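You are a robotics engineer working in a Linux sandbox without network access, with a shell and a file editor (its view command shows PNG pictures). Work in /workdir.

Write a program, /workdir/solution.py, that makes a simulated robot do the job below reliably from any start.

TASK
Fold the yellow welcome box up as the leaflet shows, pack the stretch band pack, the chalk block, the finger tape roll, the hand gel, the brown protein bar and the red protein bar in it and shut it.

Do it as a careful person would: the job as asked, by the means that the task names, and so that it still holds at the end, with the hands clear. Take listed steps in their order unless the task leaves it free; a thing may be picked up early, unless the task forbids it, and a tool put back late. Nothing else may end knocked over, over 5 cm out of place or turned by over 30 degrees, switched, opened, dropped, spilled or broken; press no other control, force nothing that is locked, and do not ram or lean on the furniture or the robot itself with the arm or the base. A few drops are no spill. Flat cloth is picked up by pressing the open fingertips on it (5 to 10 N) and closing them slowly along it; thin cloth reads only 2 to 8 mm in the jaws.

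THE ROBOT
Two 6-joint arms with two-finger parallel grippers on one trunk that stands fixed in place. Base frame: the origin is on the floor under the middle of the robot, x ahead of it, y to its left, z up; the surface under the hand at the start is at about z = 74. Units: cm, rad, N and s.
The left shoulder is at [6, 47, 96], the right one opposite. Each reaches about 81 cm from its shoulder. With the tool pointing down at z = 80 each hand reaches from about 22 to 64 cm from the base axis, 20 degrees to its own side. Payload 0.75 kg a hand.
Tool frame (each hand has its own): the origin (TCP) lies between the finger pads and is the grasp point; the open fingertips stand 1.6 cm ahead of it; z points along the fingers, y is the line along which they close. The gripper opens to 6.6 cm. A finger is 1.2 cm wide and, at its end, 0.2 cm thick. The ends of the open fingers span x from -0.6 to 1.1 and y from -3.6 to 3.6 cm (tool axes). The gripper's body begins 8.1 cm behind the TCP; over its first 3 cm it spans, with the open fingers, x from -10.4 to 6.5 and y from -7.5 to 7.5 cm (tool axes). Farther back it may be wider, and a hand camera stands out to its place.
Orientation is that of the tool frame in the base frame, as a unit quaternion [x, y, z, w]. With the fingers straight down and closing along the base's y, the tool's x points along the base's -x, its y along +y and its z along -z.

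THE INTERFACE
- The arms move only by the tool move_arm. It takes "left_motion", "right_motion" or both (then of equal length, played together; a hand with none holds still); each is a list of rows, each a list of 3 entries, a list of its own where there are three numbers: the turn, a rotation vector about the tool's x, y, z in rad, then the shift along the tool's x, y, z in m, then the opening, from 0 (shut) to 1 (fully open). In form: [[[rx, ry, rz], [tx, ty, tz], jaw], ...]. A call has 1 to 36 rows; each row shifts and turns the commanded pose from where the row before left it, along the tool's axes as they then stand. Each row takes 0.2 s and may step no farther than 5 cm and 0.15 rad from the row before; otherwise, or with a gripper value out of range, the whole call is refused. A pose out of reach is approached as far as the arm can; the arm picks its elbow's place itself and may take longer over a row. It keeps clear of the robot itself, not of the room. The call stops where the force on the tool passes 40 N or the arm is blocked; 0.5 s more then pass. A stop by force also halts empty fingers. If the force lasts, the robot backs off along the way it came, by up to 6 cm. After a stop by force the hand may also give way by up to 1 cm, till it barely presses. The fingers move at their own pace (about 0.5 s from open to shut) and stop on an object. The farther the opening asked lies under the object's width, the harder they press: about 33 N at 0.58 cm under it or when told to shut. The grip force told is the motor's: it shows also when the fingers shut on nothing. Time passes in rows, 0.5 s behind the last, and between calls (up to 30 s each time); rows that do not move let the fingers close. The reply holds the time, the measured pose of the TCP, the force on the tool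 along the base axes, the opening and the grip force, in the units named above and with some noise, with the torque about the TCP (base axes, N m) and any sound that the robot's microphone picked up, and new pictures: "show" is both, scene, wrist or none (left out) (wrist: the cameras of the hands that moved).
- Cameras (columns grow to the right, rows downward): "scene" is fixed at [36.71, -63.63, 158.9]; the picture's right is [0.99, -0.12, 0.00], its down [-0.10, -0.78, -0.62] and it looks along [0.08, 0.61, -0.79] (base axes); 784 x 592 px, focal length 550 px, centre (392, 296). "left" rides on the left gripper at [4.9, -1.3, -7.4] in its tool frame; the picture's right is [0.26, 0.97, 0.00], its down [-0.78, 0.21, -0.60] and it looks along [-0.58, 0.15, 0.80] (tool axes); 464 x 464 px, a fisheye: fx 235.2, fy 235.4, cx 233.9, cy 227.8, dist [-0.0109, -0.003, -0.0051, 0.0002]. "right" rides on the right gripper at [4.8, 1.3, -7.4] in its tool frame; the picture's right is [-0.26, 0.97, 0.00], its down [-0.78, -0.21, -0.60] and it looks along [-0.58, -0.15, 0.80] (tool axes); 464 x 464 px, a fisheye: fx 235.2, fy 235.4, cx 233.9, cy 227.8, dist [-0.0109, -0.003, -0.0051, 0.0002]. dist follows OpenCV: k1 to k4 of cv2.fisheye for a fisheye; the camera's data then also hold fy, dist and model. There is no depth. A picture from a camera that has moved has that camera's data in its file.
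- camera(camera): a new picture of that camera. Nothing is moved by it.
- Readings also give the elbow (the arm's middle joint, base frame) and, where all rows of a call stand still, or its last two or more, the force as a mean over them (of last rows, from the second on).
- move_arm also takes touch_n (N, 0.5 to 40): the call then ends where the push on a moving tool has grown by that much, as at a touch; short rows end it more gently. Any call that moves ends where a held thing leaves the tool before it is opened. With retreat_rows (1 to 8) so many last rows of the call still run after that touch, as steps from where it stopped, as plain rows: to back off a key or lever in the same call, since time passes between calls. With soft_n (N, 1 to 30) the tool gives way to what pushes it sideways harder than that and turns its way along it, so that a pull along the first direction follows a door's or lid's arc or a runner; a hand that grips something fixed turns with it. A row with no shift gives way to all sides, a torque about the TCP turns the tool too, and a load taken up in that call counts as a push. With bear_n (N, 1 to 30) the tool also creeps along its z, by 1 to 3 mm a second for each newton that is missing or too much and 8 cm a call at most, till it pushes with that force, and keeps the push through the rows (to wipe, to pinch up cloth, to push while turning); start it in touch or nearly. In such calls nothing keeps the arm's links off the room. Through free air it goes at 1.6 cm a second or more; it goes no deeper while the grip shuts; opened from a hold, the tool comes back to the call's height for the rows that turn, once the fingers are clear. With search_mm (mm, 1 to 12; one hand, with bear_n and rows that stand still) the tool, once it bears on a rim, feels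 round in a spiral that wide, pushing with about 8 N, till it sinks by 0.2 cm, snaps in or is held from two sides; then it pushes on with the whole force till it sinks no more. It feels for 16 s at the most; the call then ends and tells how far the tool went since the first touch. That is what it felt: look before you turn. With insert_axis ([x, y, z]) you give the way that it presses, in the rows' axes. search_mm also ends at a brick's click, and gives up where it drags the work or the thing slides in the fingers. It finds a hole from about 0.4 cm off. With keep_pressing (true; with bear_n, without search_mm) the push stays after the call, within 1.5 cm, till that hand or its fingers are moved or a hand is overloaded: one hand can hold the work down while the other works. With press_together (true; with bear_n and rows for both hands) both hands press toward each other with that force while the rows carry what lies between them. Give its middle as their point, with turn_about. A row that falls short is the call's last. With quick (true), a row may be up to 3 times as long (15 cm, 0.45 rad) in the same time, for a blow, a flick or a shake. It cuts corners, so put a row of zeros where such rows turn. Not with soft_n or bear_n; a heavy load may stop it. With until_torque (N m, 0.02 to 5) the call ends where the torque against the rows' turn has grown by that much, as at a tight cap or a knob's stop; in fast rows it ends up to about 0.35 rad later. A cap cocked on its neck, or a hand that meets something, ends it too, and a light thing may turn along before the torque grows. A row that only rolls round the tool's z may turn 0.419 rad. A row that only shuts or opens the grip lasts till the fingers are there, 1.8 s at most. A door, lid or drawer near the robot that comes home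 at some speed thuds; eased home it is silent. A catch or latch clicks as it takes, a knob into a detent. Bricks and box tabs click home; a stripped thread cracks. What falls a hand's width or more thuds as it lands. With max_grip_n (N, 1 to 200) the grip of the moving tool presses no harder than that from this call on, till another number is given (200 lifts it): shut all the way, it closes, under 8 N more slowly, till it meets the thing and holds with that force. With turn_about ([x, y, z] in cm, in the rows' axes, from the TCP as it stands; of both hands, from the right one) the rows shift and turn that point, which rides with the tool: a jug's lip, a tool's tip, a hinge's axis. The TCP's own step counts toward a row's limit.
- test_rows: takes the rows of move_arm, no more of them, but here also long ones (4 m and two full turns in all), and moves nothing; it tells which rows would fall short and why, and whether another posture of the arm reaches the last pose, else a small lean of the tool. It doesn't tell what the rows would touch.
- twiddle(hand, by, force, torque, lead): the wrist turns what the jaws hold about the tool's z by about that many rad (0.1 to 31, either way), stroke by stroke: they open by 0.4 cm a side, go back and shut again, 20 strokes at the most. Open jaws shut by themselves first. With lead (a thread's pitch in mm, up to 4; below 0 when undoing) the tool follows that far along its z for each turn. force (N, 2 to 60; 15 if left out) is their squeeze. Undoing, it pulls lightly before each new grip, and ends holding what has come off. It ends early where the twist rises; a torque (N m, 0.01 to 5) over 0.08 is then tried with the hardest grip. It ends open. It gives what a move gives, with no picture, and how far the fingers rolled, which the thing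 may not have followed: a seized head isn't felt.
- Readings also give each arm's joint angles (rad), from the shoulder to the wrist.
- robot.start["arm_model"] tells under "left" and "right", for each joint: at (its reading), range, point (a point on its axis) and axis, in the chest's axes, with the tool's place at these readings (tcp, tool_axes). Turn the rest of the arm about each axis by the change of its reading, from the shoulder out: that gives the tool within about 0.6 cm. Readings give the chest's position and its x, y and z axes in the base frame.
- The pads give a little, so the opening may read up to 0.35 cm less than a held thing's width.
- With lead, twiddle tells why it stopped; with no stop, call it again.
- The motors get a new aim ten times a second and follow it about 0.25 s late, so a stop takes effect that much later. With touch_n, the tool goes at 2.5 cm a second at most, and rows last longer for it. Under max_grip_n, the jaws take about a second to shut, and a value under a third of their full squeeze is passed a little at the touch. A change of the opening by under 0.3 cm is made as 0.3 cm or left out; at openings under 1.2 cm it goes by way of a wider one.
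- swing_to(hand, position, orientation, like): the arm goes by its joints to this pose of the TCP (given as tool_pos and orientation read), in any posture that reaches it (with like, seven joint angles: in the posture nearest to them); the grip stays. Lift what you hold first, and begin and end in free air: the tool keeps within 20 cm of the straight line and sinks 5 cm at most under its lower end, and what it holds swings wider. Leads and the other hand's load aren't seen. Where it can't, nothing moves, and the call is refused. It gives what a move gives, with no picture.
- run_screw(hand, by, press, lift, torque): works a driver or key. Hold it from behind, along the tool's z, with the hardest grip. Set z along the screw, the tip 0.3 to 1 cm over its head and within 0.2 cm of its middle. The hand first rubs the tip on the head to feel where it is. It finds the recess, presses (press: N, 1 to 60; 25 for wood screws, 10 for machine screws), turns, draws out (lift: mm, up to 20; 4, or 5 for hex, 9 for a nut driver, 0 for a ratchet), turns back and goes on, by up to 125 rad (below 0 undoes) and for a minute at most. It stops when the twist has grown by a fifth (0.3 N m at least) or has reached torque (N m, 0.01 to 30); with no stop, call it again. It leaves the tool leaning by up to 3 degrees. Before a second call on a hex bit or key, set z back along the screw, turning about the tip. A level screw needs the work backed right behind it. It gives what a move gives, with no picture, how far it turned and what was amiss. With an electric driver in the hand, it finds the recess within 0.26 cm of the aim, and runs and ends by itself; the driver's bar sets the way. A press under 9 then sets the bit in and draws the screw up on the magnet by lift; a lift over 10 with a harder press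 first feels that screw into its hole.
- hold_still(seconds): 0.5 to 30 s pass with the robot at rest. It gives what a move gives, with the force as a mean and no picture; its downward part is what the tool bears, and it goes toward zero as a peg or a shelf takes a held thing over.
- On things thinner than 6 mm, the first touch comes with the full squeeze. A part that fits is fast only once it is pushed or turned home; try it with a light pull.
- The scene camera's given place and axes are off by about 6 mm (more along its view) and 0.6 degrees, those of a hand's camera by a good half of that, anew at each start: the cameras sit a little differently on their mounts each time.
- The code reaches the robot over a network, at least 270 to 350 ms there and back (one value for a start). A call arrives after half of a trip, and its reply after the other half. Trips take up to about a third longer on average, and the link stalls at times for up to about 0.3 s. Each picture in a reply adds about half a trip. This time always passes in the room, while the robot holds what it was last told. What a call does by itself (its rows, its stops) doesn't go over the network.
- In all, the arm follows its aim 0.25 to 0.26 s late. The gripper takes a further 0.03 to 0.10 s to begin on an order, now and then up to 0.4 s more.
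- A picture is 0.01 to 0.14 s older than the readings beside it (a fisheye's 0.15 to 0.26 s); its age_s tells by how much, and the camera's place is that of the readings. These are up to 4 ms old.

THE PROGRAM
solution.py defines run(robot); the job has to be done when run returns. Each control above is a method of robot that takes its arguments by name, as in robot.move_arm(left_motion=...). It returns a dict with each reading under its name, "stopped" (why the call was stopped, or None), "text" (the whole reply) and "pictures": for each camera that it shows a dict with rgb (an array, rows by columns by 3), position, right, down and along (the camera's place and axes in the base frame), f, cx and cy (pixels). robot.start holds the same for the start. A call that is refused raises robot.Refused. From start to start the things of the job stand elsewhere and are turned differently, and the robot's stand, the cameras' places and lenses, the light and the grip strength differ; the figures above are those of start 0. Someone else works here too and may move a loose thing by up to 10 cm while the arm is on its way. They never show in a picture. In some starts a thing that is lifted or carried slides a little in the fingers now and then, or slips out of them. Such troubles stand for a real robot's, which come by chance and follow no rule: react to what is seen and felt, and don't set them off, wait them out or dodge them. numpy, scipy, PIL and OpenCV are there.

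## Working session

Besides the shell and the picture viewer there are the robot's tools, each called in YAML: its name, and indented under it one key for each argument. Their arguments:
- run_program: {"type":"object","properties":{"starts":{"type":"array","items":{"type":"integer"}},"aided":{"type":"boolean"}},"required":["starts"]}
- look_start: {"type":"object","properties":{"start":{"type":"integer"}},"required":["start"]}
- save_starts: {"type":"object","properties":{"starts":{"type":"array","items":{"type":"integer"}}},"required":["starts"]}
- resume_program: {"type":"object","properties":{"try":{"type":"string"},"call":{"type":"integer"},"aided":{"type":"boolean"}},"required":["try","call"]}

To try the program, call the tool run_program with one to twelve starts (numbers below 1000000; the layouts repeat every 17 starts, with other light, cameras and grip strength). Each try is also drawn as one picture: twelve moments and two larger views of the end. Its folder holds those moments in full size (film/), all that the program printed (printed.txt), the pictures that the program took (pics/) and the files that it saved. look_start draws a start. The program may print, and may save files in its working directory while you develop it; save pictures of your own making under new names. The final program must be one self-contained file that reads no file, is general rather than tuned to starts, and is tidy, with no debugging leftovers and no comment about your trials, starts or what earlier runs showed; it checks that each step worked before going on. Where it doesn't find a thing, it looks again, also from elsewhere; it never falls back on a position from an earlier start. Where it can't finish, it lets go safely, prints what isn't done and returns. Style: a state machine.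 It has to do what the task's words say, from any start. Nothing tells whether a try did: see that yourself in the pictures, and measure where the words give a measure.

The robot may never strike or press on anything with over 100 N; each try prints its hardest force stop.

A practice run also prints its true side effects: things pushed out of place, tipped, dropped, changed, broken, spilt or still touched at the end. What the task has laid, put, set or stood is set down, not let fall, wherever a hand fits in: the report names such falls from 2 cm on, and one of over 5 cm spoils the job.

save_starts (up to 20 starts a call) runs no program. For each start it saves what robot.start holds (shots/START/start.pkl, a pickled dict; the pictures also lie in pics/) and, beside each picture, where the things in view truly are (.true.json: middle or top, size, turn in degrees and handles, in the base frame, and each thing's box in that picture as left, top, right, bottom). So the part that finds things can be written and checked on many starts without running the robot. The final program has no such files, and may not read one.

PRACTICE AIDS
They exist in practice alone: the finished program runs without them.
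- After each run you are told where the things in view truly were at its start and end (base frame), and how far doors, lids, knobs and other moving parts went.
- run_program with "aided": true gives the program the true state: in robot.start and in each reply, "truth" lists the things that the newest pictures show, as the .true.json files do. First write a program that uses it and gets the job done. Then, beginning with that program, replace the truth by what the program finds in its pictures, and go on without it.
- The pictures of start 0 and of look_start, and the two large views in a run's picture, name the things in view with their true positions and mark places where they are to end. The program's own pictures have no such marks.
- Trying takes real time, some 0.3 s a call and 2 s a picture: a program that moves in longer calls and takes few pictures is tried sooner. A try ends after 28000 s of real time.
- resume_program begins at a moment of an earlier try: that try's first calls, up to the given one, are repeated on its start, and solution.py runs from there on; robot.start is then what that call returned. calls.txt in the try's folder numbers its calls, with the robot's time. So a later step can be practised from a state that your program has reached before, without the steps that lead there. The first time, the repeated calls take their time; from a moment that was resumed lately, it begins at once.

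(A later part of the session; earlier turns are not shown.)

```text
truly, at the end (base frame, cm): yellow welcome box middle [44.6, -0.1, 74.1], turned -163.0 degrees; yellow welcome box inside top [44.6, -0.3, 74.3], turned -163.0 degrees; chalk block middle [45.5, 26.5, 75.1], turned -96.0 degrees; hand gel middle [54.5, 22.5, 75.0], turned 5.0 degrees; brown protein bar middle [33.7, 23.1, 74.9], turned 20.0 degrees; red protein bar middle [35.0, 31.8, 74.9], turned -14.0 degrees; yellow welcome box right lid wing middle [39.3, -25.4, 74.1], turned to 0.0 degrees (shut 90.0, open 0.0); yellow welcome box inner wall middle [39.5, 16.7, 74.1], turned to -0.0 degrees (shut 90.0, open 0.0); yellow welcome box right back ear middle [35.0, -14.7, 74.1], turned to 0.0 degrees (shut 90.0, open 0.0); dumbbell bar middle [36.5, 52.0, 76.1], turned 89.0 degrees; yellow welcome box wall top middle [40.4, 13.8, 74.1], turned to -0.0 degrees (shut 90.0, open 0.0); yellow welcome box lid middle [51.0, -21.5, 74.1], turned to 0.0 degrees (shut 90.0, open 0.0); small yellow plate middle [56.5, 40.5, 78.6], turned 0.0 degrees; yellow welcome box lid flap middle [54.0, -31.5, 74.1], turned to 0.0 degrees (shut 90.0, open 0.0); medium green plate middle [56.5, 44.9, 79.6], turned 0.0 degrees; yellow welcome box front wall middle [41.3, 10.8, 74.1], turned to -0.0 degrees (shut 90.0, open 0.0)
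truly, parts that move: yellow welcome box right side turns from 90 (shut) to 0 (open) degrees: 0 at the start, 0 to 0 on the way, 0 at the end; yellow welcome box right front ear turns from 90 (shut) to 0 (open) degrees: -0 at the start, -0 to -0 on the way, -0 at the end; yellow welcome box front wall turns from 90 (shut) to 0 (open) degrees: -0 at the start, -0 to -0 on the way, -0 at the end; yellow welcome box right back ear turns from 90 (shut) to 0 (open) degrees: 0 at the start, 0 to 0 on the way, 0 at the end; yellow welcome box wall top turns from 90 (shut) to 0 (open) degrees: -0 at the start, -0 to -0 on the way, -0 at the end; yellow welcome box right lid wing turns from 90 (shut) to 0 (open) degrees: 0 at the start, 0 to 0 on the way, 0 at the end; yellow welcome box lid turns from 90 (shut) to 0 (open) degrees: 0 at the start, 0 to 0 on the way, 0 at the end; yellow welcome box lid flap turns from 90 (shut) to 0 (open) degrees: 0 at the start, 0 to 0 on the way, 0 at the end
#24 calibrate: the pictures of the blank do not agree
#45 calibrate: the pictures of the blank do not agree
#66 calibrate: the pictures of the blank do not agree
#78 calibrate: the left camera does not find the blank
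#98 calibrate: the pictures of the blank do not agree
#100 Not done: the box is not folded up; the stretch band pack is not packed; the chalk block is not packed; the finger tape roll is not packed; the hand gel is not packed; the brown protein bar is not packed; the red protein bar is not packed; the lid is not shut

start 136: the program ran to its end; ended at 1066 s after 431 calls; force stops 0; side effects: none; picture: runs/086_start136/film.png
truly, at the start (base frame, cm): yellow welcome box middle [43.5, -4.7, 74.1], turned 175.0 degrees; stretch band pack middle [49.8, 33.3, 75.0], turned 0.0 degrees; yellow welcome box inside top [43.4, -4.9, 74.3], turned 175.0 degrees; chalk block middle [46.4, 23.7, 75.1], turned -64.0 degrees; finger tape roll middle [63.5, 34.5, 75.2], turned -74.0 degrees; hand gel middle [57.1, 26.1, 75.0], turned -20.0 degrees; brown protein bar middle [32.9, 22.7, 74.9], turned -3.0 degrees; red protein bar middle [36.6, 33.2, 74.9], turned -24.0 degrees; yellow welcome box right side middle [30.1, -3.5, 74.1], turned to 0.0 degrees (shut 90.0, open 0.0); yellow welcome box right front ear middle [31.2, 7.7, 74.1], turned to -0.0 degrees (shut 90.0, open 0.0); yellow welcome box right back ear middle [29.1, -14.7, 74.1], turned to 0.0 degrees (shut 90.0, open 0.0); yellow welcome box front wall middle [44.6, 6.6, 74.1], turned to -0.0 degrees (shut 90.0, open 0.0); small yellow plate middle [56.5, 40.5, 78.6], turned 0.0 degrees; star collar middle [45.5, 46.0, 74.9], turned -56.0 degrees; yellow welcome box wall top middle [44.8, 9.7, 74.1], turned to -0.0 degrees (shut 90.0, open 0.0); medium green plate middle [56.5, 44.9, 79.6], turned 0.0 degrees
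truly, at the end (base frame, cm): yellow welcome box inside top [40.7, 4.1, 74.3], turned -179.0 degrees; yellow welcome box wall top middle [40.6, 12.6, 79.7], turned to 83.7 degrees (shut 90.0, open 0.0); yellow welcome box front wall middle [40.6, 13.0, 76.9], turned to 89.5 degrees (shut 90.0, open 0.0); star collar middle [45.5, 46.0, 74.9], turned -56.0 degrees; dumbbell bar middle [36.5, 52.0, 76.1], turned 89.0 degrees; yellow welcome box inner wall middle [40.6, 12.3, 77.0], turned to 95.5 degrees (shut 90.0, open 0.0); yellow welcome box lid flap middle [40.6, 11.8, 77.3], turned to 87.3 degrees (shut 90.0, open 0.0); small yellow plate middle [56.5, 40.5, 78.6], turned 0.0 degrees; medium green plate middle [56.5, 44.9, 79.6], turned 0.0 degrees; large red plate middle [56.5, 49.3, 80.3], turned 0.0 degrees; yellow welcome box right lid wing middle [30.5, 3.7, 77.5], turned to 90.1 degrees (shut 90.0, open 0.0); yellow welcome box right side middle [30.1, 4.1, 76.9], turned to 89.3 degrees (shut 90.0, open 0.0); yellow welcome box lid middle [40.7, 3.6, 79.6], turned to 92.4 degrees (shut 90.0, open 0.0); yellow welcome box back wall middle [40.9, -4.5, 76.9], turned to 87.7 degrees (shut 90.0, open 0.0); star collar middle [45.5, 57.0, 74.9], turned -90.0 degrees; large red plate middle [56.5, 53.7, 80.3], turned 0.0 degrees
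truly, parts that move: yellow welcome box right side turns from 90 (shut) to 0 (open) degrees: 0 at the start, 0 to 144.3 on the way, 89.3 at the end; yellow welcome box right front ear turns from 90 (shut) to 0 (open) degrees: -0 at the start, -22.2 to 148.2 on the way, 89.6 at the end; yellow welcome box right back ear turns from 90 (shut) to 0 (open) degrees: 0 at the start, -22.1 to 150.2 on the way, 89.5 at the end; yellow welcome box front wall turns from 90 (shut) to 0 (open) degrees: -0 at the start, -0.1 to 90 on the way, 89.5 at the end; yellow welcome box wall top turns from 90 (shut) to 0 (open) degrees: -0 at the start, -0 to 97.1 on the way, 83.7 at the end; yellow welcome box right lid wing turns from 90 (shut) to 0 (open) degrees: 0 at the start, 0 to 153.2 on the way, 90.1 at the end; yellow welcome box lid flap turns from 90 (shut) to 0 (open) degrees: 0 at the start, 0 to 124.1 on the way, 87.3 at the end; yellow welcome box lid turns from 90 (shut) to 0 (open) degrees: 0 at the start, -0.1 to 92.4 on the way, 92.4 at the end
#431 The box is folded, packed and shut.

start 137: the program ran to its end; ended at 1048 s after 447 calls; force stops 0; side effects: none; picture: runs/086_start137/film.png
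truly, at the start (base frame, cm): yellow welcome box middle [39.5, -3.4, 74.1], turned -168.0 degrees; stretch band pack middle [46.1, 37.8, 75.0], turned -4.0 degrees; yellow welcome box inside top [39.6, -3.6, 74.3], turned -168.0 degrees; chalk block middle [45.5, 25.7, 75.1], turned -115.0 degrees; finger tape roll middle [57.6, 28.9, 75.2], turned -113.0 degrees; hand gel middle [54.5, 21.0, 75.0], turned 3.0 degrees; brown protein bar middle [34.0, 22.1, 74.9], turned 14.0 degrees; red protein bar middle [34.3, 32.2, 74.9], turned -16.0 degrees; yellow welcome box right side middle [26.4, -6.3, 74.1], turned to 0.0 degrees (shut 90.0, open 0.0); star collar middle [45.5, 46.0, 74.9], turned -56.0 degrees; yellow welcome box front wall middle [37.1, 7.8, 74.1], turned to -0.0 degrees (shut 90.0, open 0.0); dumbbell bar middle [36.5, 52.0, 76.1], turned 89.0 degrees; yellow welcome box back wall middle [42.0, -14.6, 74.1], turned to -0.0 degrees (shut 90.0, open 0.0); yellow welcome box right front ear middle [24.0, 4.7, 74.1], turned to -0.0 degrees (shut 90.0, open 0.0); yellow welcome box right back ear middle [28.8, -17.3, 74.1], turned to 0.0 degrees (shut 90.0, open 0.0); yellow welcome box wall top middle [36.5, 10.8, 74.1], turned to -0.0 degrees (shut 90.0, open 0.0)
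truly, at the end (base frame, cm): yellow welcome box middle [40.5, 4.2, 74.1], turned -180.0 degrees; yellow welcome box inside top [40.5, 4.1, 74.3], turned -180.0 degrees; yellow welcome box wall top middle [40.5, 12.6, 79.7], turned to 80.8 degrees (shut 90.0, open 0.0); star collar middle [45.5, 46.0, 74.9], turned -56.0 degrees; dumbbell bar middle [36.5, 52.0, 76.1], turned 89.0 degrees; yellow welcome box front wall middle [40.5, 12.9, 76.9], turned to 89.6 degrees (shut 90.0, open 0.0); yellow welcome box inner wall middle [40.5, 12.2, 77.1], turned to 98.4 degrees (shut 90.0, open 0.0); yellow welcome box lid flap middle [40.5, 11.8, 77.4], turned to 87.8 degrees (shut 90.0, open 0.0); small yellow plate middle [56.5, 40.5, 78.6], turned 0.0 degrees; medium green plate middle [56.5, 44.9, 79.6], turned 0.0 degrees; large red plate middle [56.5, 49.3, 80.3], turned 0.0 degrees; yellow welcome box right lid wing middle [30.4, 3.9, 77.6], turned to 93.8 degrees (shut 90.0, open 0.0); yellow welcome box lid middle [40.5, 3.5, 79.7], turned to 92.0 degrees (shut 90.0, open 0.0); yellow welcome box right side middle [29.8, 4.2, 76.9], turned to 89.2 degrees (shut 90.0, open 0.0); yellow welcome box back wall middle [40.5, -4.5, 76.9], turned to 87.7 degrees (shut 90.0, open 0.0); star collar middle [45.5, 57.0, 74.9], turned -90.0 degrees
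truly, parts that move: yellow welcome box right side turns from 90 (shut) to 0 (open) degrees: 0 at the start, 0 to 142.8 on the way, 89.2 at the end; yellow welcome box front wall turns from 90 (shut) to 0 (open) degrees: -0 at the start, -0.1 to 90 on the way, 89.6 at the end; yellow welcome box back wall turns from 90 (shut) to 0 (open) degrees: -0 at the start, -0.3 to 90.4 on the way, 87.7 at the end; yellow welcome box right front ear turns from 90 (shut) to 0 (open) degrees: -0 at the start, -18 to 149.6 on the way, 89.6 at the end; yellow welcome box right back ear turns from 90 (shut) to 0 (open) degrees: 0 at the start, -6 to 150.4 on the way, 89.6 at the end; yellow welcome box wall top turns from 90 (shut) to 0 (open) degrees: -0 at the start, -0 to 97.1 on the way, 80.8 at the end; yellow welcome box right lid wing turns from 90 (shut) to 0 (open) degrees: 0 at the start, 0 to 159 on the way, 93.8 at the end; yellow welcome box lid turns from 90 (shut) to 0 (open) degrees: 0 at the start, -1.2 to 92 on the way, 92 at the end
#447 The box is folded, packed and shut.

start 138: the program ran to its end; ended at 1125 s after 462 calls; force stops 0; side effects: none; picture: runs/086_start138/film.png
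truly, at the start (base frame, cm): yellow welcome box middle [42.3, -2.7, 74.1], turned -162.0 degrees; stretch band pack middle [48.1, 33.9, 75.0], turned -21.0 degrees; yellow welcome box inside top [42.3, -2.8, 74.3], turned -162.0 degrees; chalk block middle [46.2, 24.3, 75.1], turned -89.0 degrees; finger tape roll middle [62.1, 32.2, 75.2], turned -65.0 degrees; hand gel middle [55.4, 22.6, 75.0], turned -15.0 degrees; brown protein bar middle [33.9, 21.5, 74.9], turned 15.0 degrees; red protein bar middle [35.2, 31.1, 74.9], turned 14.0 degrees; dumbbell bar middle [36.5, 52.0, 76.1], turned 89.0 degrees; star collar middle [45.5, 46.0, 74.9], turned -56.0 degrees; yellow welcome box right side middle [29.5, -6.8, 74.1], turned to 0.0 degrees (shut 90.0, open 0.0); yellow welcome box front wall middle [38.8, 8.2, 74.1], turned to -0.0 degrees (shut 90.0, open 0.0); yellow welcome box right front ear middle [26.1, 3.9, 74.1], turned to -0.0 degrees (shut 90.0, open 0.0); large red plate middle [56.5, 49.3, 80.3], turned 0.0 degrees; medium green plate middle [56.5, 44.9, 79.6], turned 0.0 degrees; star collar middle [45.5, 57.0, 74.9], turned -90.0 degrees
truly, at the end (base frame, cm): yellow welcome box inside top [40.7, 3.9, 74.3], turned -180.0 degrees; yellow welcome box wall top middle [40.7, 12.4, 79.7], turned to 85.5 degrees (shut 90.0, open 0.0); star collar middle [45.5, 46.0, 74.9], turned -56.0 degrees; dumbbell bar middle [36.5, 52.0, 76.1], turned 89.0 degrees; yellow welcome box front wall middle [40.7, 12.8, 76.9], turned to 89.5 degrees (shut 90.0, open 0.0); yellow welcome box inner wall middle [40.7, 12.0, 77.0], turned to 93.8 degrees (shut 90.0, open 0.0); yellow welcome box lid flap middle [40.7, 11.6, 77.4], turned to 87.6 degrees (shut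 90.0, open 0.0); small yellow plate middle [56.5, 40.5, 78.6], turned 0.0 degrees; medium green plate middle [56.5, 44.9, 79.6], turned 0.0 degrees; large red plate middle [56.5, 49.3, 80.3], turned 0.0 degrees; yellow welcome box right lid wing middle [30.6, 3.7, 77.5], turned to 91.6 degrees (shut 90.0, open 0.0); yellow welcome box right side middle [30.0, 4.1, 76.9], turned to 89.3 degrees (shut 90.0, open 0.0); yellow welcome box lid middle [40.7, 3.4, 79.7], turned to 92.1 degrees (shut 90.0, open 0.0); yellow welcome box back wall middle [40.7, -4.7, 76.9], turned to 87.7 degrees (shut 90.0, open 0.0); star collar middle [45.5, 57.0, 74.9], turned -90.0 degrees; large red plate middle [56.5, 53.7, 80.3], turned 0.0 degrees
truly, parts that move: yellow welcome box right side turns from 90 (shut) to 0 (open) degrees: 0 at the start, 0 to 143.2 on the way, 89.3 at the end; yellow welcome box front wall turns from 90 (shut) to 0 (open) degrees: -0 at the start, -0.1 to 90 on the way, 89.5 at the end; yellow welcome box right front ear turns from 90 (shut) to 0 (open) degrees: -0 at the start, -19.2 to 149.6 on the way, 89.6 at the end; yellow welcome box right lid wing turns from 90 (shut) to 0 (open) degrees: 0 at the start, 0 to 155 on the way, 91.6 at the end; yellow welcome box right back ear turns from 90 (shut) to 0 (open) degrees: 0 at the start, -19.1 to 150.4 on the way, 89.6 at the end; yellow welcome box lid turns from 90 (shut) to 0 (open) degrees: 0 at the start, -1.1 to 92.1 on the way, 92.1 at the end; yellow welcome box lid flap turns from 90 (shut) to 0 (open) degrees: 0 at the start, 0 to 120.3 on the way, 87.6 at the end; yellow welcome box back wall turns from 90 (shut) to 0 (open) degrees: -0 at the start, -0.1 to 90.5 on the way, 87.7 at the end
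#462 The box is folded, packed and shut.

start 139: the program ran to its end; ended at 1144 s after 466 calls; force stops 0; side effects: none; picture: runs/086_start139/film.png
truly, at the start (base frame, cm): yellow welcome box middle [48.1, -2.6, 74.1], turned -173.0 degrees; stretch band pack middle [48.2, 34.0, 75.0], turned -4.0 degrees; yellow welcome box inside top [48.2, -2.8, 74.3], turned -173.0 degrees; chalk block middle [46.3, 25.7, 75.1], turned -90.0 degrees; finger tape roll middle [58.4, 33.1, 75.2], turned -111.0 degrees; hand gel middle [54.7, 25.3, 75.0], turned 11.0 degrees; brown protein bar middle [35.7, 26.8, 74.9], turned 11.0 degrees; red protein bar middle [36.2, 33.7, 74.9], turned -3.0 degrees; dumbbell bar middle [36.5, 52.0, 76.1], turned 89.0 degrees; star collar middle [45.5, 46.0, 74.9], turned -56.0 degrees; medium green plate middle [56.5, 44.9, 79.6], turned 0.0 degrees; small yellow plate middle [56.5, 40.5, 78.6], turned 0.0 degrees; large red plate middle [56.5, 49.3, 80.3], turned 0.0 degrees; yellow welcome box right side middle [34.8, -4.3, 74.1], turned to 0.0 degrees (shut 90.0, open 0.0); yellow welcome box right front ear middle [33.4, 6.9, 74.1], turned to -0.0 degrees (shut 90.0, open 0.0); large red plate middle [56.5, 53.7, 80.3], turned 0.0 degrees
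truly, at the end (base frame, cm): yellow welcome box inside top [40.4, 4.6, 74.3], turned 180.0 degrees; yellow welcome box wall top middle [40.5, 13.1, 79.7], turned to 84.6 degrees (shut 90.0, open 0.0); yellow welcome box front wall middle [40.5, 13.4, 76.9], turned to 89.5 degrees (shut 90.0, open 0.0); star collar middle [45.5, 46.0, 74.9], turned -56.0 degrees; yellow welcome box inner wall middle [40.5, 12.7, 77.0], turned to 94.7 degrees (shut 90.0, open 0.0); dumbbell bar middle [36.5, 52.0, 76.1], turned 89.0 degrees; yellow welcome box lid flap middle [40.5, 12.3, 76.9], turned to 86.2 degrees (shut 90.0, open 0.0); small yellow plate middle [56.5, 40.5, 78.6], turned 0.0 degrees; medium green plate middle [56.5, 44.9, 79.6], turned 0.0 degrees; large red plate middle [56.5, 49.3, 80.3], turned 0.0 degrees; yellow welcome box right side middle [29.8, 4.8, 76.9], turned to 89.6 degrees (shut 90.0, open 0.0); yellow welcome box lid middle [40.4, 4.1, 79.4], turned to 93.6 degrees (shut 90.0, open 0.0); yellow welcome box right lid wing middle [30.4, 4.4, 77.3], turned to 93.1 degrees (shut 90.0, open 0.0); yellow welcome box back wall middle [40.4, -4.0, 76.9], turned to 87.8 degrees (shut 90.0, open 0.0); star collar middle [45.5, 57.0, 74.9], turned -90.0 degrees; large red plate middle [56.5, 53.7, 80.3], turned 0.0 degrees
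truly, parts that move: yellow welcome box right side turns from 90 (shut) to 0 (open) degrees: 0 at the start, 0 to 144.1 on the way, 89.6 at the end; yellow welcome box right front ear turns from 90 (shut) to 0 (open) degrees: -0 at the start, -21.7 to 149.3 on the way, 89.6 at the end; yellow welcome box right lid wing turns from 90 (shut) to 0 (open) degrees: 0 at the start, 0 to 157.9 on the way, 93.1 at the end; yellow welcome box right back ear turns from 90 (shut) to 0 (open) degrees: 0 at the start, -21.7 to 150.9 on the way, 89.5 at the end; yellow welcome box lid turns from 90 (shut) to 0 (open) degrees: 0 at the start, 0 to 93.9 on the way, 93.6 at the end; yellow welcome box lid flap turns from 90 (shut) to 0 (open) degrees: 0 at the start, 0 to 123.1 on the way, 86.2 at the end; yellow welcome box back wall turns from 90 (shut) to 0 (open) degrees: -0 at the start, -1.1 to 90.5 on the way, 87.8 at the end; yellow welcome box front wall turns from 90 (shut) to 0 (open) degrees: -0 at the start, -0.1 to 90.9 on the way, 89.5 at the end
#360 pack: the finger tape roll has moved
#466 The box is folded, packed and shut.

start 140: the program ran to its end; ended at 1124 s after 452 calls; force stops 0; side effects: none; picture: runs/086_start140/film.png
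truly, at the start (base frame, cm): yellow welcome box middle [41.6, -0.7, 74.1], turned -153.0 degrees; stretch band pack middle [45.7, 34.3, 75.0], turned 7.0 degrees; yellow welcome box inside top [41.7, -0.9, 74.3], turned -153.0 degrees; chalk block middle [45.3, 26.7, 75.1], turned -86.0 degrees; finger tape roll middle [56.2, 34.0, 75.2], turned -110.0 degrees; hand gel middle [54.9, 24.8, 75.0], turned -5.0 degrees; brown protein bar middle [32.7, 25.2, 74.9], turned 7.0 degrees; red protein bar middle [34.0, 33.0, 74.9], turned -22.0 degrees; yellow welcome box right side middle [29.6, -6.7, 74.1], turned to 0.0 degrees (shut 90.0, open 0.0); yellow welcome box front wall middle [36.5, 9.5, 74.1], turned to -0.0 degrees (shut 90.0, open 0.0); yellow welcome box right front ear middle [24.6, 3.3, 74.1], turned to -0.0 degrees (shut 90.0, open 0.0); yellow welcome box wall top middle [35.1, 12.2, 74.1], turned to -0.0 degrees (shut 90.0, open 0.0); yellow welcome box inner wall middle [33.8, 15.0, 74.1], turned to -0.0 degrees (shut 90.0, open 0.0); yellow welcome box back wall middle [46.8, -10.9, 74.1], turned to -0.0 degrees (shut 90.0, open 0.0); yellow welcome box right back ear middle [34.7, -16.8, 74.1], turned to 0.0 degrees (shut 90.0, open 0.0); yellow welcome box left side middle [53.6, 5.3, 74.1], turned to 0.0 degrees (shut 90.0, open 0.0)
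truly, at the end (base frame, cm): yellow welcome box middle [39.7, 4.4, 74.1], turned 177.0 degrees; yellow welcome box wall top middle [40.1, 12.8, 79.7], turned to 83.5 degrees (shut 90.0, open 0.0); yellow welcome box lid flap middle [40.1, 11.9, 79.1], turned to 91.5 degrees (shut 90.0, open 0.0); yellow welcome box front wall middle [40.2, 13.1, 76.9], turned to 89.5 degrees (shut 90.0, open 0.0); star collar middle [45.5, 46.0, 74.9], turned -56.0 degrees; dumbbell bar middle [36.5, 52.0, 76.1], turned 89.0 degrees; yellow welcome box inner wall middle [40.1, 12.4, 77.0], turned to 95.7 degrees (shut 90.0, open 0.0); small yellow plate middle [56.5, 40.5, 78.6], turned 0.0 degrees; medium green plate middle [56.5, 44.9, 79.6], turned 0.0 degrees; yellow welcome box right lid wing middle [29.6, 4.7, 78.4], turned to 92.3 degrees (shut 90.0, open 0.0); yellow welcome box right side middle [29.0, 5.0, 76.9], turned to 88.9 degrees (shut 90.0, open 0.0); yellow welcome box lid middle [39.7, 3.6, 80.5], turned to 86.6 degrees (shut 90.0, open 0.0); large red plate middle [56.5, 49.3, 80.3], turned 0.0 degrees; yellow welcome box right back ear middle [31.6, -3.5, 77.0], turned to 89.4 degrees (shut 90.0, open 0.0); yellow welcome box back wall middle [39.3, -4.4, 76.9], turned to 87.3 degrees (shut 90.0, open 0.0); star collar middle [45.5, 57.0, 74.9], turned -90.0 degrees
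truly, parts that move: yellow welcome box right side turns from 90 (shut) to 0 (open) degrees: 0 at the start, 0 to 143.7 on the way, 88.9 at the end; yellow welcome box front wall turns from 90 (shut) to 0 (open) degrees: -0 at the start, -0.1 to 90.3 on the way, 89.5 at the end; yellow welcome box right front ear turns from 90 (shut) to 0 (open) degrees: -0 at the start, -20.7 to 149.1 on the way, 89.6 at the end; yellow welcome box wall top turns from 90 (shut) to 0 (open) degrees: -0 at the start, -0 to 97.2 on the way, 83.5 at the end; yellow welcome box inner wall turns from 90 (shut) to 0 (open) degrees: -0 at the start, -0 to 106.8 on the way, 95.7 at the end; yellow welcome box back wall turns from 90 (shut) to 0 (open) degrees: -0 at the start, -0.4 to 90.4 on the way, 87.3 at the end; yellow welcome box right back ear turns from 90 (shut) to 0 (open) degrees: 0 at the start, -20.7 to 149.4 on the way, 89.4 at the end; yellow welcome box left side turns from 90 (shut) to 0 (open) degrees: 0 at the start, 0 to 142 on the way, 88.9 at the end
#452 The box is folded, packed and shut.

start 141: the program ran to its end; ended at 1067 s after 438 calls; force stops 0; side effects: none; picture: runs/086_start141/film.png
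truly, at the start (base frame, cm): yellow welcome box middle [40.0, -4.3, 74.1], turned 168.0 degrees; stretch band pack middle [46.5, 35.3, 75.0], turned 10.0 degrees; yellow welcome box inside top [39.9, -4.4, 74.3], turned 168.0 degrees; chalk block middle [46.5, 26.7, 75.1], turned -87.0 degrees; finger tape roll middle [61.1, 31.6, 75.2], turned -87.0 degrees; hand gel middle [58.2, 21.5, 75.0], turned -4.0 degrees; brown protein bar middle [35.2, 24.2, 74.9], turned 15.0 degrees; red protein bar middle [34.9, 33.4, 74.9], turned 27.0 degrees; yellow welcome box right side middle [26.8, -1.6, 74.1], turned to 0.0 degrees (shut 90.0, open 0.0); small yellow plate middle [56.5, 40.5, 78.6], turned 0.0 degrees; star collar middle [45.5, 46.0, 74.9], turned -56.0 degrees; medium green plate middle [56.5, 44.9, 79.6], turned 0.0 degrees; yellow welcome box right front ear middle [29.1, 9.4, 74.1], turned to -0.0 degrees (shut 90.0, open 0.0); dumbbell bar middle [36.5, 52.0, 76.1], turned 89.0 degrees; large red plate middle [56.5, 49.3, 80.3], turned 0.0 degrees; yellow welcome box right back ear middle [24.6, -12.6, 74.1], turned to 0.0 degrees (shut 90.0, open 0.0)
truly, at the end (base frame, cm): yellow welcome box inside top [40.4, 4.7, 74.3], turned 180.0 degrees; yellow welcome box wall top middle [40.5, 13.2, 79.7], turned to 84.1 degrees (shut 90.0, open 0.0); yellow welcome box front wall middle [40.5, 13.6, 76.9], turned to 89.5 degrees (shut 90.0, open 0.0); yellow welcome box inner wall middle [40.5, 12.9, 77.0], turned to 95.2 degrees (shut 90.0, open 0.0); star collar middle [45.5, 46.0, 74.9], turned -56.0 degrees; dumbbell bar middle [36.5, 52.0, 76.1], turned 89.0 degrees; yellow welcome box lid flap middle [40.5, 12.4, 76.9], turned to 86.0 degrees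 (shut 90.0, open 0.0); small yellow plate middle [56.5, 40.5, 78.6], turned 0.0 degrees; medium green plate middle [56.5, 44.9, 79.6], turned 0.0 degrees; yellow welcome box right side middle [29.8, 4.9, 76.9], turned to 89.6 degrees (shut 90.0, open 0.0); large red plate middle [56.5, 49.3, 80.3], turned 0.0 degrees; yellow welcome box right lid wing middle [30.3, 4.5, 77.3], turned to 91.8 degrees (shut 90.0, open 0.0); yellow welcome box lid middle [40.4, 4.2, 79.4], turned to 93.9 degrees (shut 90.0, open 0.0); yellow welcome box back wall middle [40.4, -3.9, 76.9], turned to 87.8 degrees (shut 90.0, open 0.0); star collar middle [45.5, 57.0, 74.9], turned -90.0 degrees; large red plate middle [56.5, 53.7, 80.3], turned 0.0 degrees
truly, parts that move: yellow welcome box right side turns from 90 (shut) to 0 (open) degrees: 0 at the start, 0 to 144.1 on the way, 89.6 at the end; yellow welcome box right front ear turns from 90 (shut) to 0 (open) degrees: -0 at the start, -21.7 to 149.7 on the way, 89.6 at the end; yellow welcome box right back ear turns from 90 (shut) to 0 (open) degrees: 0 at the start, -21.6 to 150.3 on the way, 89.5 at the end; yellow welcome box lid flap turns from 90 (shut) to 0 (open) degrees: 0 at the start, 0 to 119.7 on the way, 86 at the end; yellow welcome box lid turns from 90 (shut) to 0 (open) degrees: 0 at the start, -0.1 to 93.9 on the way, 93.9 at the end; yellow welcome box right lid wing turns from 90 (shut) to 0 (open) degrees: 0 at the start, 0 to 156.1 on the way, 91.8 at the end; yellow welcome box left lid wing turns from 90 (shut) to 0 (open) degrees: 0 at the start, 0 to 156.7 on the way, 91.9 at the end; yellow welcome box back wall turns from 90 (shut) to 0 (open) degrees: -0 at the start, -0.7 to 90.5 on the way, 87.8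 at the end
#438 The box is folded, packed and shut.
```

```bash
cd /workdir; cat sh.sh; cat pn.py; for s in 131 140 130 133; do echo == $s; grep -n -A60 "MARK shut_lid " runs/086_start$s/dbg.txt | cut -c1-200 | head -40; done
```

```text
#!/bin/bash
cut -c1-${3:-210} runs/$1*/dbg.txt | sed 's/ [fn][bf]e=[-0-9]*//g; s/ [fn]s=[0-9]*//g' | grep -v 'set_to_work [lr]' | head -${2:-40}
import sys,pickle,glob,cv2,numpy as np
# pn.py RUN width call... : the wrist picture of these calls
d=sorted(glob.glob('runs/%s*'%sys.argv[1]))[-1]; w=int(sys.argv[2]); L=pickle.load(open(d+'/log.pkl','rb')); ims=[]
for n in sys.argv[3:]:
    for r in L[1:]:
        if r['n']==int(n):
            for k,p in r.get('pictures',{}).items():
                if k!='scene':
                    im=cv2.resize(np.ascontiguousarray(p['rgb'][...,::-1]),(w,w),interpolation=cv2.INTER_AREA); cv2.putText(im,n+k[0],(4,14),0,0.5,(255,255,255),1); ims.append(im)
cv2.imwrite('v/a.png',np.hstack(ims))
== 131
301:== MARK shut_lid #421 t=967
302-#423   V [40.85  3.84] -0.2 q 0.96 0.97 {'back': 36} T 41.5 4.0 0/0 back=37 fbe=89 ffe=90 fs=89 front=90 inner=95 rim=84 tuck=66
303-#425   V [40.97  4.18] -0.4 q 0.93 {} T 41.5 4.0 0/0 ffe=90 fs=89 front=90 inner=95 nfe=90 ns=89 rim=84 tuck=66
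304-#426 tuck_lid_in l d [0.02 0.13 0.27] F [-4.  3.  4.] op 6.58 
305-#428 tuck_lid_in r d [-0.    0.02  0.04] F [-5. -6.  5.] op 0.00 
306-#429 tuck_lid_in l d [-0.28  0.02  0.19] F [-5.  5. -0.] op 4.86 
307-#430 tuck_lid_in l d [0.05 0.25 0.2 ] F [ 1. -0.  3.] op 4.58 
308-#431 tuck_lid_in r d [-0.11  0.13 -0.07] F [-5. -4.  4.] op 6.56 
309-#432 tuck_lid_in r d [ 0.07 -0.09 -0.11] F [-5. -4.  3.] op 6.56 
310-#433 tuck_lid_in l d [-0.13  0.12  0.21] F [-1.  0. -4.] op 4.03 
311-#434 tuck_lid_in r d [ 0.15  0.04 -0.13] F [ 5.  3. -3.] op 6.56 
312-#436 press_lid l d [0.05 0.06 0.37] F [ 1. -0.  2.] op 2.97 
313-#437 press_lid l d [ 0.18 -0.1   1.42] F [-1.  2. 24.] op 2.86 
314-#441   V [40.93  4.56] -0.1 q 0.95 0.96 {'back': 84, 'lid': 90} T 41.5 4.6 0/0 back=87 fs=89 fw=95 front=90 inner=95 lid=86 rim=84 tuck=92
315-!! #441 shut_lid: the lid does not stay shut
316-#445   V [40.92  4.57] 0.1 q 0.93 0.94 {'back': 84, 'lid': 90} T 41.5 4.6 0/0 back=87 fs=89 fw=95 front=90 inner=95 lid=86 rim=84 tuck=92
317-== MARK shut_lid2 #445 t=1030
318-#447 press_lid l d [-0.03  0.15  0.2 ] F [-1.  1.  2.] op 2.97 
319-#448 press_lid l d [ 0.15 -0.04  1.47] F [-2.  3. 23.] op 2.90 
320-#452   V [40.92  4.43] 0.2 q 0.95 0.95 {'back': 85, 'lid': 89} T 41.5 4.5 0/0 back=87 fs=89 fw=95 front=90 inner=95 lid=87 rim=84 tuck=92
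321-!! #452 shut_lid: the lid does not stay shut
322-#456   V [40.91  4.4 ] 0.3 q 0.94 0.95 {'back': 85, 'lid': 89} T 41.5 4.5 0/0 back=87 fs=89 fw=95 front=90 inner=95 lid=87 rim=84 tuck=92
323-== MARK shut_lid3 #456 t=1054
324-#458 press_lid l d [-0.01  0.22  0.2 ] F [-1. -0.  1.] op 2.97 
325-#459 press_lid l d [0.12 0.06 1.48] F [-2.  1. 23.] op 2.88 
326-#463   V [40.95  4.35] 0.3 q 0.94 0.94 {'back': 85, 'lid': 89} T 41.6 4.4 0/0 back=87 fs=89 fw=95 front=90 inner=95 lid=87 rim=84 tuck=92
327-!! #463 shut_lid: the lid does not stay shut
328-#467   V [40.98  4.36] 0.3 q 0.94 0.95 {'back': 85, 'lid': 89} T 41.6 4.4 0/0 back=87 fs=89 fw=95 front=90 inner=95 lid=87 rim=84 tuck=92
329-== MARK shut_lid4 #467 t=1077
330-#469 press_lid l d [-0.    0.02  0.34] F [-1. -1.  2.] op 2.97 
331-#470 press_lid l d [ 0.06 -0.12  1.45] F [-2.  3. 24.] op 2.86 
332-#474   V [41.    4.25] 0.3 q 0.94 0.93 {'back': 85, 'lid': 89} T 41.7 4.3 0/0 back=87 fs=89 fw=95 front=90 inner=95 lid=87 rim=84 tuck=92
333-!! #474 shut_lid: the lid does not stay shut
334-#478   V [41.06  4.34] 0.3 q 0.92 0.96 {'back': 84, 'lid': 90} T 41.7 4.3 0/0 back=87 fs=89 fw=95 front=90 inner=95 lid=87 rim=84 tuck=92
335-== MARK shut_lid5 #478 t=1101
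336-#480 press_lid l d [-0.14  0.16  0.21] F [ 2. -0.  2.] op 3.01 
337-#481 press_lid l d [ 0.03 -0.03  1.46] F [-3.  4. 24.] op 2.95 
338-#485   V [41.1   4.26] 0.2 q 0.92 0.96 {'back': 84, 'lid': 90} T 41.8 4.3 0/0 back=87 fs=89 fw=95 front=90 inner=95 lid=87 rim=84 tuck=92
339-!! #485 shut_lid: the lid does not stay shut
340-== MARK give_up #487 t=1122
== 140
307:== MARK shut_lid #430 t=1056
308-#432   V [40.9   3.42] -1.5 q 0.81 0.97 {'back': 39} T 39.7 3.4 -2/0 back=38 fbe=88 ffe=90 fs=89 front=90 inner=96 rim=83 tuck=68
309-#434   V [40.85  3.67] -1.6 q 0.88 {} T 39.7 3.4 -2/0 ffe=90 fs=89 front=90 inner=96 nfe=90 ns=89 rim=83 tuck=68
310-#435 tuck_lid_in l d [ 0.02 -0.06 -0.03] F [-3.  3.  4.] op 6.60 
311-#437 tuck_lid_in r d [-0.02 -0.17  0.28] F [-4. -6.  5.] op 0.00 
312-#438 tuck_lid_in l d [-0.28 -0.08  0.21] F [-5.  5.  1.] op 4.90 
313-#439 tuck_lid_in l d [ 0.09  0.11 -0.08] F [ 1. -1.  2.] op 4.59 
314-#440 tuck_lid_in r d [0.09 0.22 0.18] F [-3. -2.  3.] op 6.60 
315-#441 tuck_lid_in r d [ 0.07 -0.09  0.05] F [-5. -5.  3.] op 6.60 
316-#442 tuck_lid_in l d [ 0.13  0.06 -0.12] F [ 0. -0. -4.] op 4.01 
317-#443 tuck_lid_in r d [ 0.14  0.06 -0.13] F [ 4.  3. -3.] op 6.60 
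318-#445 press_lid l d [-0.02  0.    0.04] F [1. 0. 4.] op 3.03 
319-#446 press_lid l d [ 0.2  -0.17  1.62] F [-2.  4. 30.] op 3.13 
320-#450   V [41.18  4.72] -2.6 q 0.9 0.95 {'back': 84, 'lid': 92} T 39.7 4.4 -3/0 back=87 fbe=89 fs=89 fw=91 inner=96 lid=87 rim=84 tuck=92
321-== MARK finish #450 t=1115
322-!! #452 The box is folded, packed and shut.
== 130
291:== MARK shut_lid #409 t=966
292-#411   V [40.66  3.15] 0.1 q 0.81 0.96 {'back': 40} T 40.8 3.0 0/0 back=39 fbe=89 ffe=90 fs=89 front=90 inner=96 rim=83 tuck=69
293-#413   V [40.69  3.3 ] -0.5 q 0.89 {} T 40.8 3.0 0/0 ffe=90 fs=89 front=90 inner=96 nfe=90 ns=89 rim=83 tuck=69
294-#414 tuck_lid_in l d [-0.22 -0.18  0.21] F [-4.  4.  2.] op 6.58 
295-#416 tuck_lid_in r d [-0.02 -0.06  0.05] F [-3. -4.  4.] op 0.00 
296-#417 tuck_lid_in l d [-0.51 -0.06  0.31] F [-6.  5.  0.] op 4.88 
297-#418 tuck_lid_in l d [-0.09  0.08  0.13] F [ 1. -2.  3.] op 4.58 
298-#419 tuck_lid_in r d [-0.06  0.11  0.03] F [-4. -3.  2.] op 6.60 
299-#420 tuck_lid_in r d [ 0.25 -0.39 -0.23] F [-4. -5.  3.] op 6.60 
300-#421 tuck_lid_in l d [-0.09  0.12 -0.04] F [ 0.  0. -3.] op 4.00 
301-#422 tuck_lid_in r d [ 0.37 -0.   -0.16] F [ 4.  3. -4.] op 6.60 
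302-#424 press_lid l d [-0.11 -0.26  0.23] F [1. 0. 2.] op 3.00 
303-#425 press_lid l d [-0.18 -0.09 -0.41] F [ 2. -1.  7.] op 2.97 
304-#429   V [40.79  4.03] 0.3 q 0.93 0.95 {'back': 85, 'lid': 95} T 40.6 3.7 0/0 back=88 fbe=90 fs=90 fw=94 inner=96 lid=93 rim=83 tuck=87
305-== MARK finish #429 t=1023
306-!! #431 The box is folded, packed and shut.
== 133
315:== MARK shut_lid #435 t=1061
316-#437   V [40.91  3.74] -0.3 q 0.94 0.97 {'back': 36} T 40.7 3.7 0/0 back=38 fbe=89 ffe=90 fs=89 front=90 inner=96 rim=83 tuck=68
317-#439   V [41.03  3.84] -0.4 q 0.87 {} T 40.7 3.7 0/0 ffe=90 fs=89 front=90 inner=96 nfe=90 ns=89 rim=83 tuck=68
318-#440 tuck_lid_in l d [ 0.01 -0.2  -0.25] F [-4.  3.  2.] op 6.58 
319-#442 tuck_lid_in r d [ 0.11 -0.25  0.09] F [-4. -4.  4.] op 0.00 
320-#443 tuck_lid_in l d [-0.11 -0.12  0.11] F [-5.  5. -1.] op 5.07 
321-#444 tuck_lid_in l d [ 0.19 -0.   -0.15] F [ 0. -1.  4.] op 4.68 
322-#445 tuck_lid_in r d [-0.07 -0.15 -0.  ] F [-4. -4.  4.] op 6.61 
323-#446 tuck_lid_in r d [ 0.13 -0.37  0.02] F [-5. -6.  4.] op 6.61 
324-#447 tuck_lid_in l d [-0.07 -0.14 -0.17] F [ 2. -2. -3.] op 3.98 
325-#448 tuck_lid_in r d [ 0.25 -0.17 -0.22] F [ 5.  3. -3.] op 6.61 
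326-#450 press_lid l d [ 0.01 -0.23  0.06] F [ 1. -1.  3.] op 3.02 
327-#451 press_lid l d [-0.04 -0.12  0.03] F [ 0.  0. 12.] op 3.00 
328-#455   V [41.04  4.2 ] 0.5 q 0.94 0.97 {'back': 85, 'lid': 95} T 40.6 4.0 1/0 back=88 fs=89 fw=93 front=90 inner=96 lid=92 rim=83 tuck=88
329-== MARK finish #455 t=1120
330-!! #457 The box is folded, packed and shut.
```

```bash
cd /workdir; cat pk.sh; for s in 131 140 130 133 136 137 138 139 141 134; do echo == $s; grep -E "  P " runs/086_start$s/dbg.txt | cut -c1-100; done; grep -E "MARK (pack|shut)" runs/086_start131/dbg.txt runs/086_start140/dbg.txt
```

```text
#!/bin/bash
sed -n '/MARK pack /,/MARK finish/p' runs/$1*/dbg.txt | sed 's/ [fn][bf]e=[-0-9]*//g; s/ [fn]s=[0-9]*//g' | grep -v "^#[0-9]*   V\|tuck_lid\|press_lid\|MARK\|let_go\|op 6.[56][0-9] $" | awk '/put_down|pick_up|straddle|haul/{ if ($0 !~ /F \[[^]]*[0-9][0-9]\.\]/) next } /  I /{ if ($4!="None" && $5!="None" && $0 !~ /None T/) {if (seen[$3 $(NF-1) $(NF-4)]++) next} } {print}' | cut -c1-${2:-150}
== 131
#323   P stretc True off [ 0.  -0.2  1.2] yaw 90.0 tilt 0
#342   P chalk  True off [0.3 0.1 1.3] yaw 91.0 tilt 0
#364   P finger True off [0.1 0.9 2.7] yaw 58.0 tilt 37
#383   P hand g True off [-0.  -0.4  1.2] yaw 90.0 tilt 0
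#403   P brown  True off [-0.   0.1  3.8] yaw 89.0 tilt 7
#421   P red pr True off [0.2 0.3 3.4] yaw 91.0 tilt 0
== 140
#329   P stretc True off [-0.1  0.6  1.2] yaw 89.0 tilt 0
#349   P chalk  True off [-0.2  0.4  1.3] yaw 88.0 tilt 0
#373   P finger True off [0.3 1.1 1.4] yaw 61.0 tilt 0
#392   P hand g True off [ 0.1 -0.7  1.2] yaw 90.0 tilt 0
#412   P brown  True off [0.2 0.2 3.4] yaw 90.0 tilt 2
#430   P red pr True off [0.1 0.3 3.4] yaw 90.0 tilt 0
== 130
#312   P stretc True off [-0.2  0.2  1.2] yaw 89.0 tilt 0
#330   P chalk  True off [-0.2  0.1  1.3] yaw 88.0 tilt 0
#351   P finger True off [-0.3  0.4  1.4] yaw 61.0 tilt 0
#370   P hand g True off [-0.2 -0.4  1.2] yaw 90.0 tilt 0
#390   P brown  True off [-0.1  0.3  3.4] yaw 89.0 tilt 2
#409   P red pr True off [-0.2 -0.1  3.4] yaw 89.0 tilt 0
== 133
#338   P stretc True off [0.1 0.6 1.2] yaw 90.0 tilt 0
#357   P chalk  True off [0.2 0.  1.3] yaw 178.0 tilt 0
#379   P finger True off [-0.  -0.1  1.4] yaw 33.0 tilt 0
#399   P hand g True off [ 0.2 -0.8  1.2] yaw 90.0 tilt 0
#417   P brown  True off [-0.  -0.   3.4] yaw 90.0 tilt 3
#435   P red pr True off [-0.1 -0.1  3.4] yaw 90.0 tilt 0
== 136
#311   P stretc True off [-0.1  0.2  1.2] yaw 90.0 tilt 0
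#331   P chalk  True off [-0.1 -0.1  1.3] yaw 178.0 tilt 0
#352   P finger True off [-0.   0.3  1.4] yaw 27.0 tilt 0
#370   P hand g True off [ 0.  -0.6  1.2] yaw 90.0 tilt 0
#390   P brown  True off [0.1 0.4 3.4] yaw 89.0 tilt 3
#409   P red pr True off [0.2 0.5 3.4] yaw 90.0 tilt 0
== 137
#326   P stretc True off [0.3 0.4 1.2] yaw 90.0 tilt 0
#346   P chalk  True off [0.1 0.1 1.3] yaw 88.0 tilt 0
#366   P finger True off [-0.   0.4  1.4] yaw 9.0 tilt 0
#386   P hand g True off [-0.1 -0.8  1.2] yaw 89.0 tilt 0
#405   P brown  True off [-0.1  0.1  3.4] yaw 89.0 tilt 2
#425   P red pr True off [0.1 0.4 3.4] yaw 90.0 tilt 0
== 138
#342   P stretc True off [0.  0.7 1.2] yaw 89.0 tilt 0
#362   P chalk  True off [0.  0.4 1.3] yaw 88.0 tilt 0
#383   P finger True off [0.2 0.4 1.4] yaw 30.0 tilt 0
#402   P hand g True off [-0.1 -0.5  1.2] yaw 89.0 tilt 0
#421   P brown  True off [ 0.  -0.   3.4] yaw 90.0 tilt 2
#440   P red pr True off [0.  0.1 3.4] yaw 90.0 tilt 0
== 139
#331   P stretc True off [0.1 0.3 1.2] yaw 89.0 tilt 0
#350   P chalk  True off [-0.3  0.   1.3] yaw 88.0 tilt 0
#386   P finger True off [0.  0.6 1.4] yaw 111.0 tilt 0
#405   P hand g True off [-0.2 -0.6  1.2] yaw 90.0 tilt 0
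#425   P brown  True off [0.3 0.4 3.4] yaw 90.0 tilt 2
#444   P red pr True off [0.2 0.3 3.4] yaw 90.0 tilt 0
== 141
#324   P stretc True off [ 0.1 -0.   1.2] yaw 90.0 tilt 0
#343   P chalk  True off [-0.4  0.4  1.3] yaw 90.0 tilt 0
#362   P finger True off [0.1 0.3 1.4] yaw 25.0 tilt 0
#379   P hand g True off [ 0.1 -0.6  1.2] yaw 90.0 tilt 0
#397   P brown  True off [0.2 0.3 3.4] yaw 89.0 tilt 3
#416   P red pr True off [0.1 0.1 3.4] yaw 90.0 tilt 0
== 134
#399   P stretc True off [-0.2  1.1  1.2] yaw 90.0 tilt 0
#420   P chalk  True off [-0.   0.1  1.3] yaw 89.0 tilt 0
#441   P finger True off [0.1 0.7 1.4] yaw 90.0 tilt 0
#461   P hand g True off [ 0.1 -0.9  1.2] yaw 91.0 tilt 0
#480   P brown  True off [-0.1  0.7  3.4] yaw 91.0 tilt 2
#500   P red pr True off [0.1 0.  3.4] yaw 90.0 tilt 0
runs/086_start131/dbg.txt:== MARK pack #302 t=769
runs/086_start131/dbg.txt:== MARK pack2 #323 t=804
runs/086_start131/dbg.txt:== MARK pack3 #342 t=834
runs/086_start131/dbg.txt:== MARK pack4 #364 t=874
runs/086_start131/dbg.txt:== MARK pack5 #383 t=904
runs/086_start131/dbg.txt:== MARK pack6 #403 t=937
runs/086_start131/dbg.txt:== MARK pack7 #421 t=967
runs/086_start131/dbg.txt:== MARK shut_lid #421 t=967
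runs/086_start131/dbg.txt:== MARK shut_lid2 #445 t=1030
runs/086_start131/dbg.txt:== MARK shut_lid3 #456 t=1054
runs/086_start131/dbg.txt:== MARK shut_lid4 #467 t=1077
runs/086_start131/dbg.txt:== MARK shut_lid5 #478 t=1101
runs/086_start140/dbg.txt:== MARK pack #309 t=839
runs/086_start140/dbg.txt:== MARK pack2 #329 t=876
runs/086_start140/dbg.txt:== MARK pack3 #349 t=910
runs/086_start140/dbg.txt:== MARK pack4 #373 t=954
runs/086_start140/dbg.txt:== MARK pack5 #392 t=988
runs/086_start140/dbg.txt:== MARK pack6 #412 t=1024
runs/086_start140/dbg.txt:== MARK pack7 #430 t=1056
runs/086_start140/dbg.txt:== MARK shut_lid #430 t=1056
```

```bash
cd /workdir; python3 pn.py 086_start131 464 423 425 441; cp v/a.png v/b.png; python3 pn.py 086_start140 464 432 434 450; python3 -c "
import cv2,numpy as np
cv2.imwrite('v/a.png',np.vstack([cv2.imread('v/b.png'),cv2.imread('v/a.png')]))"
```

```text
(no output)
```

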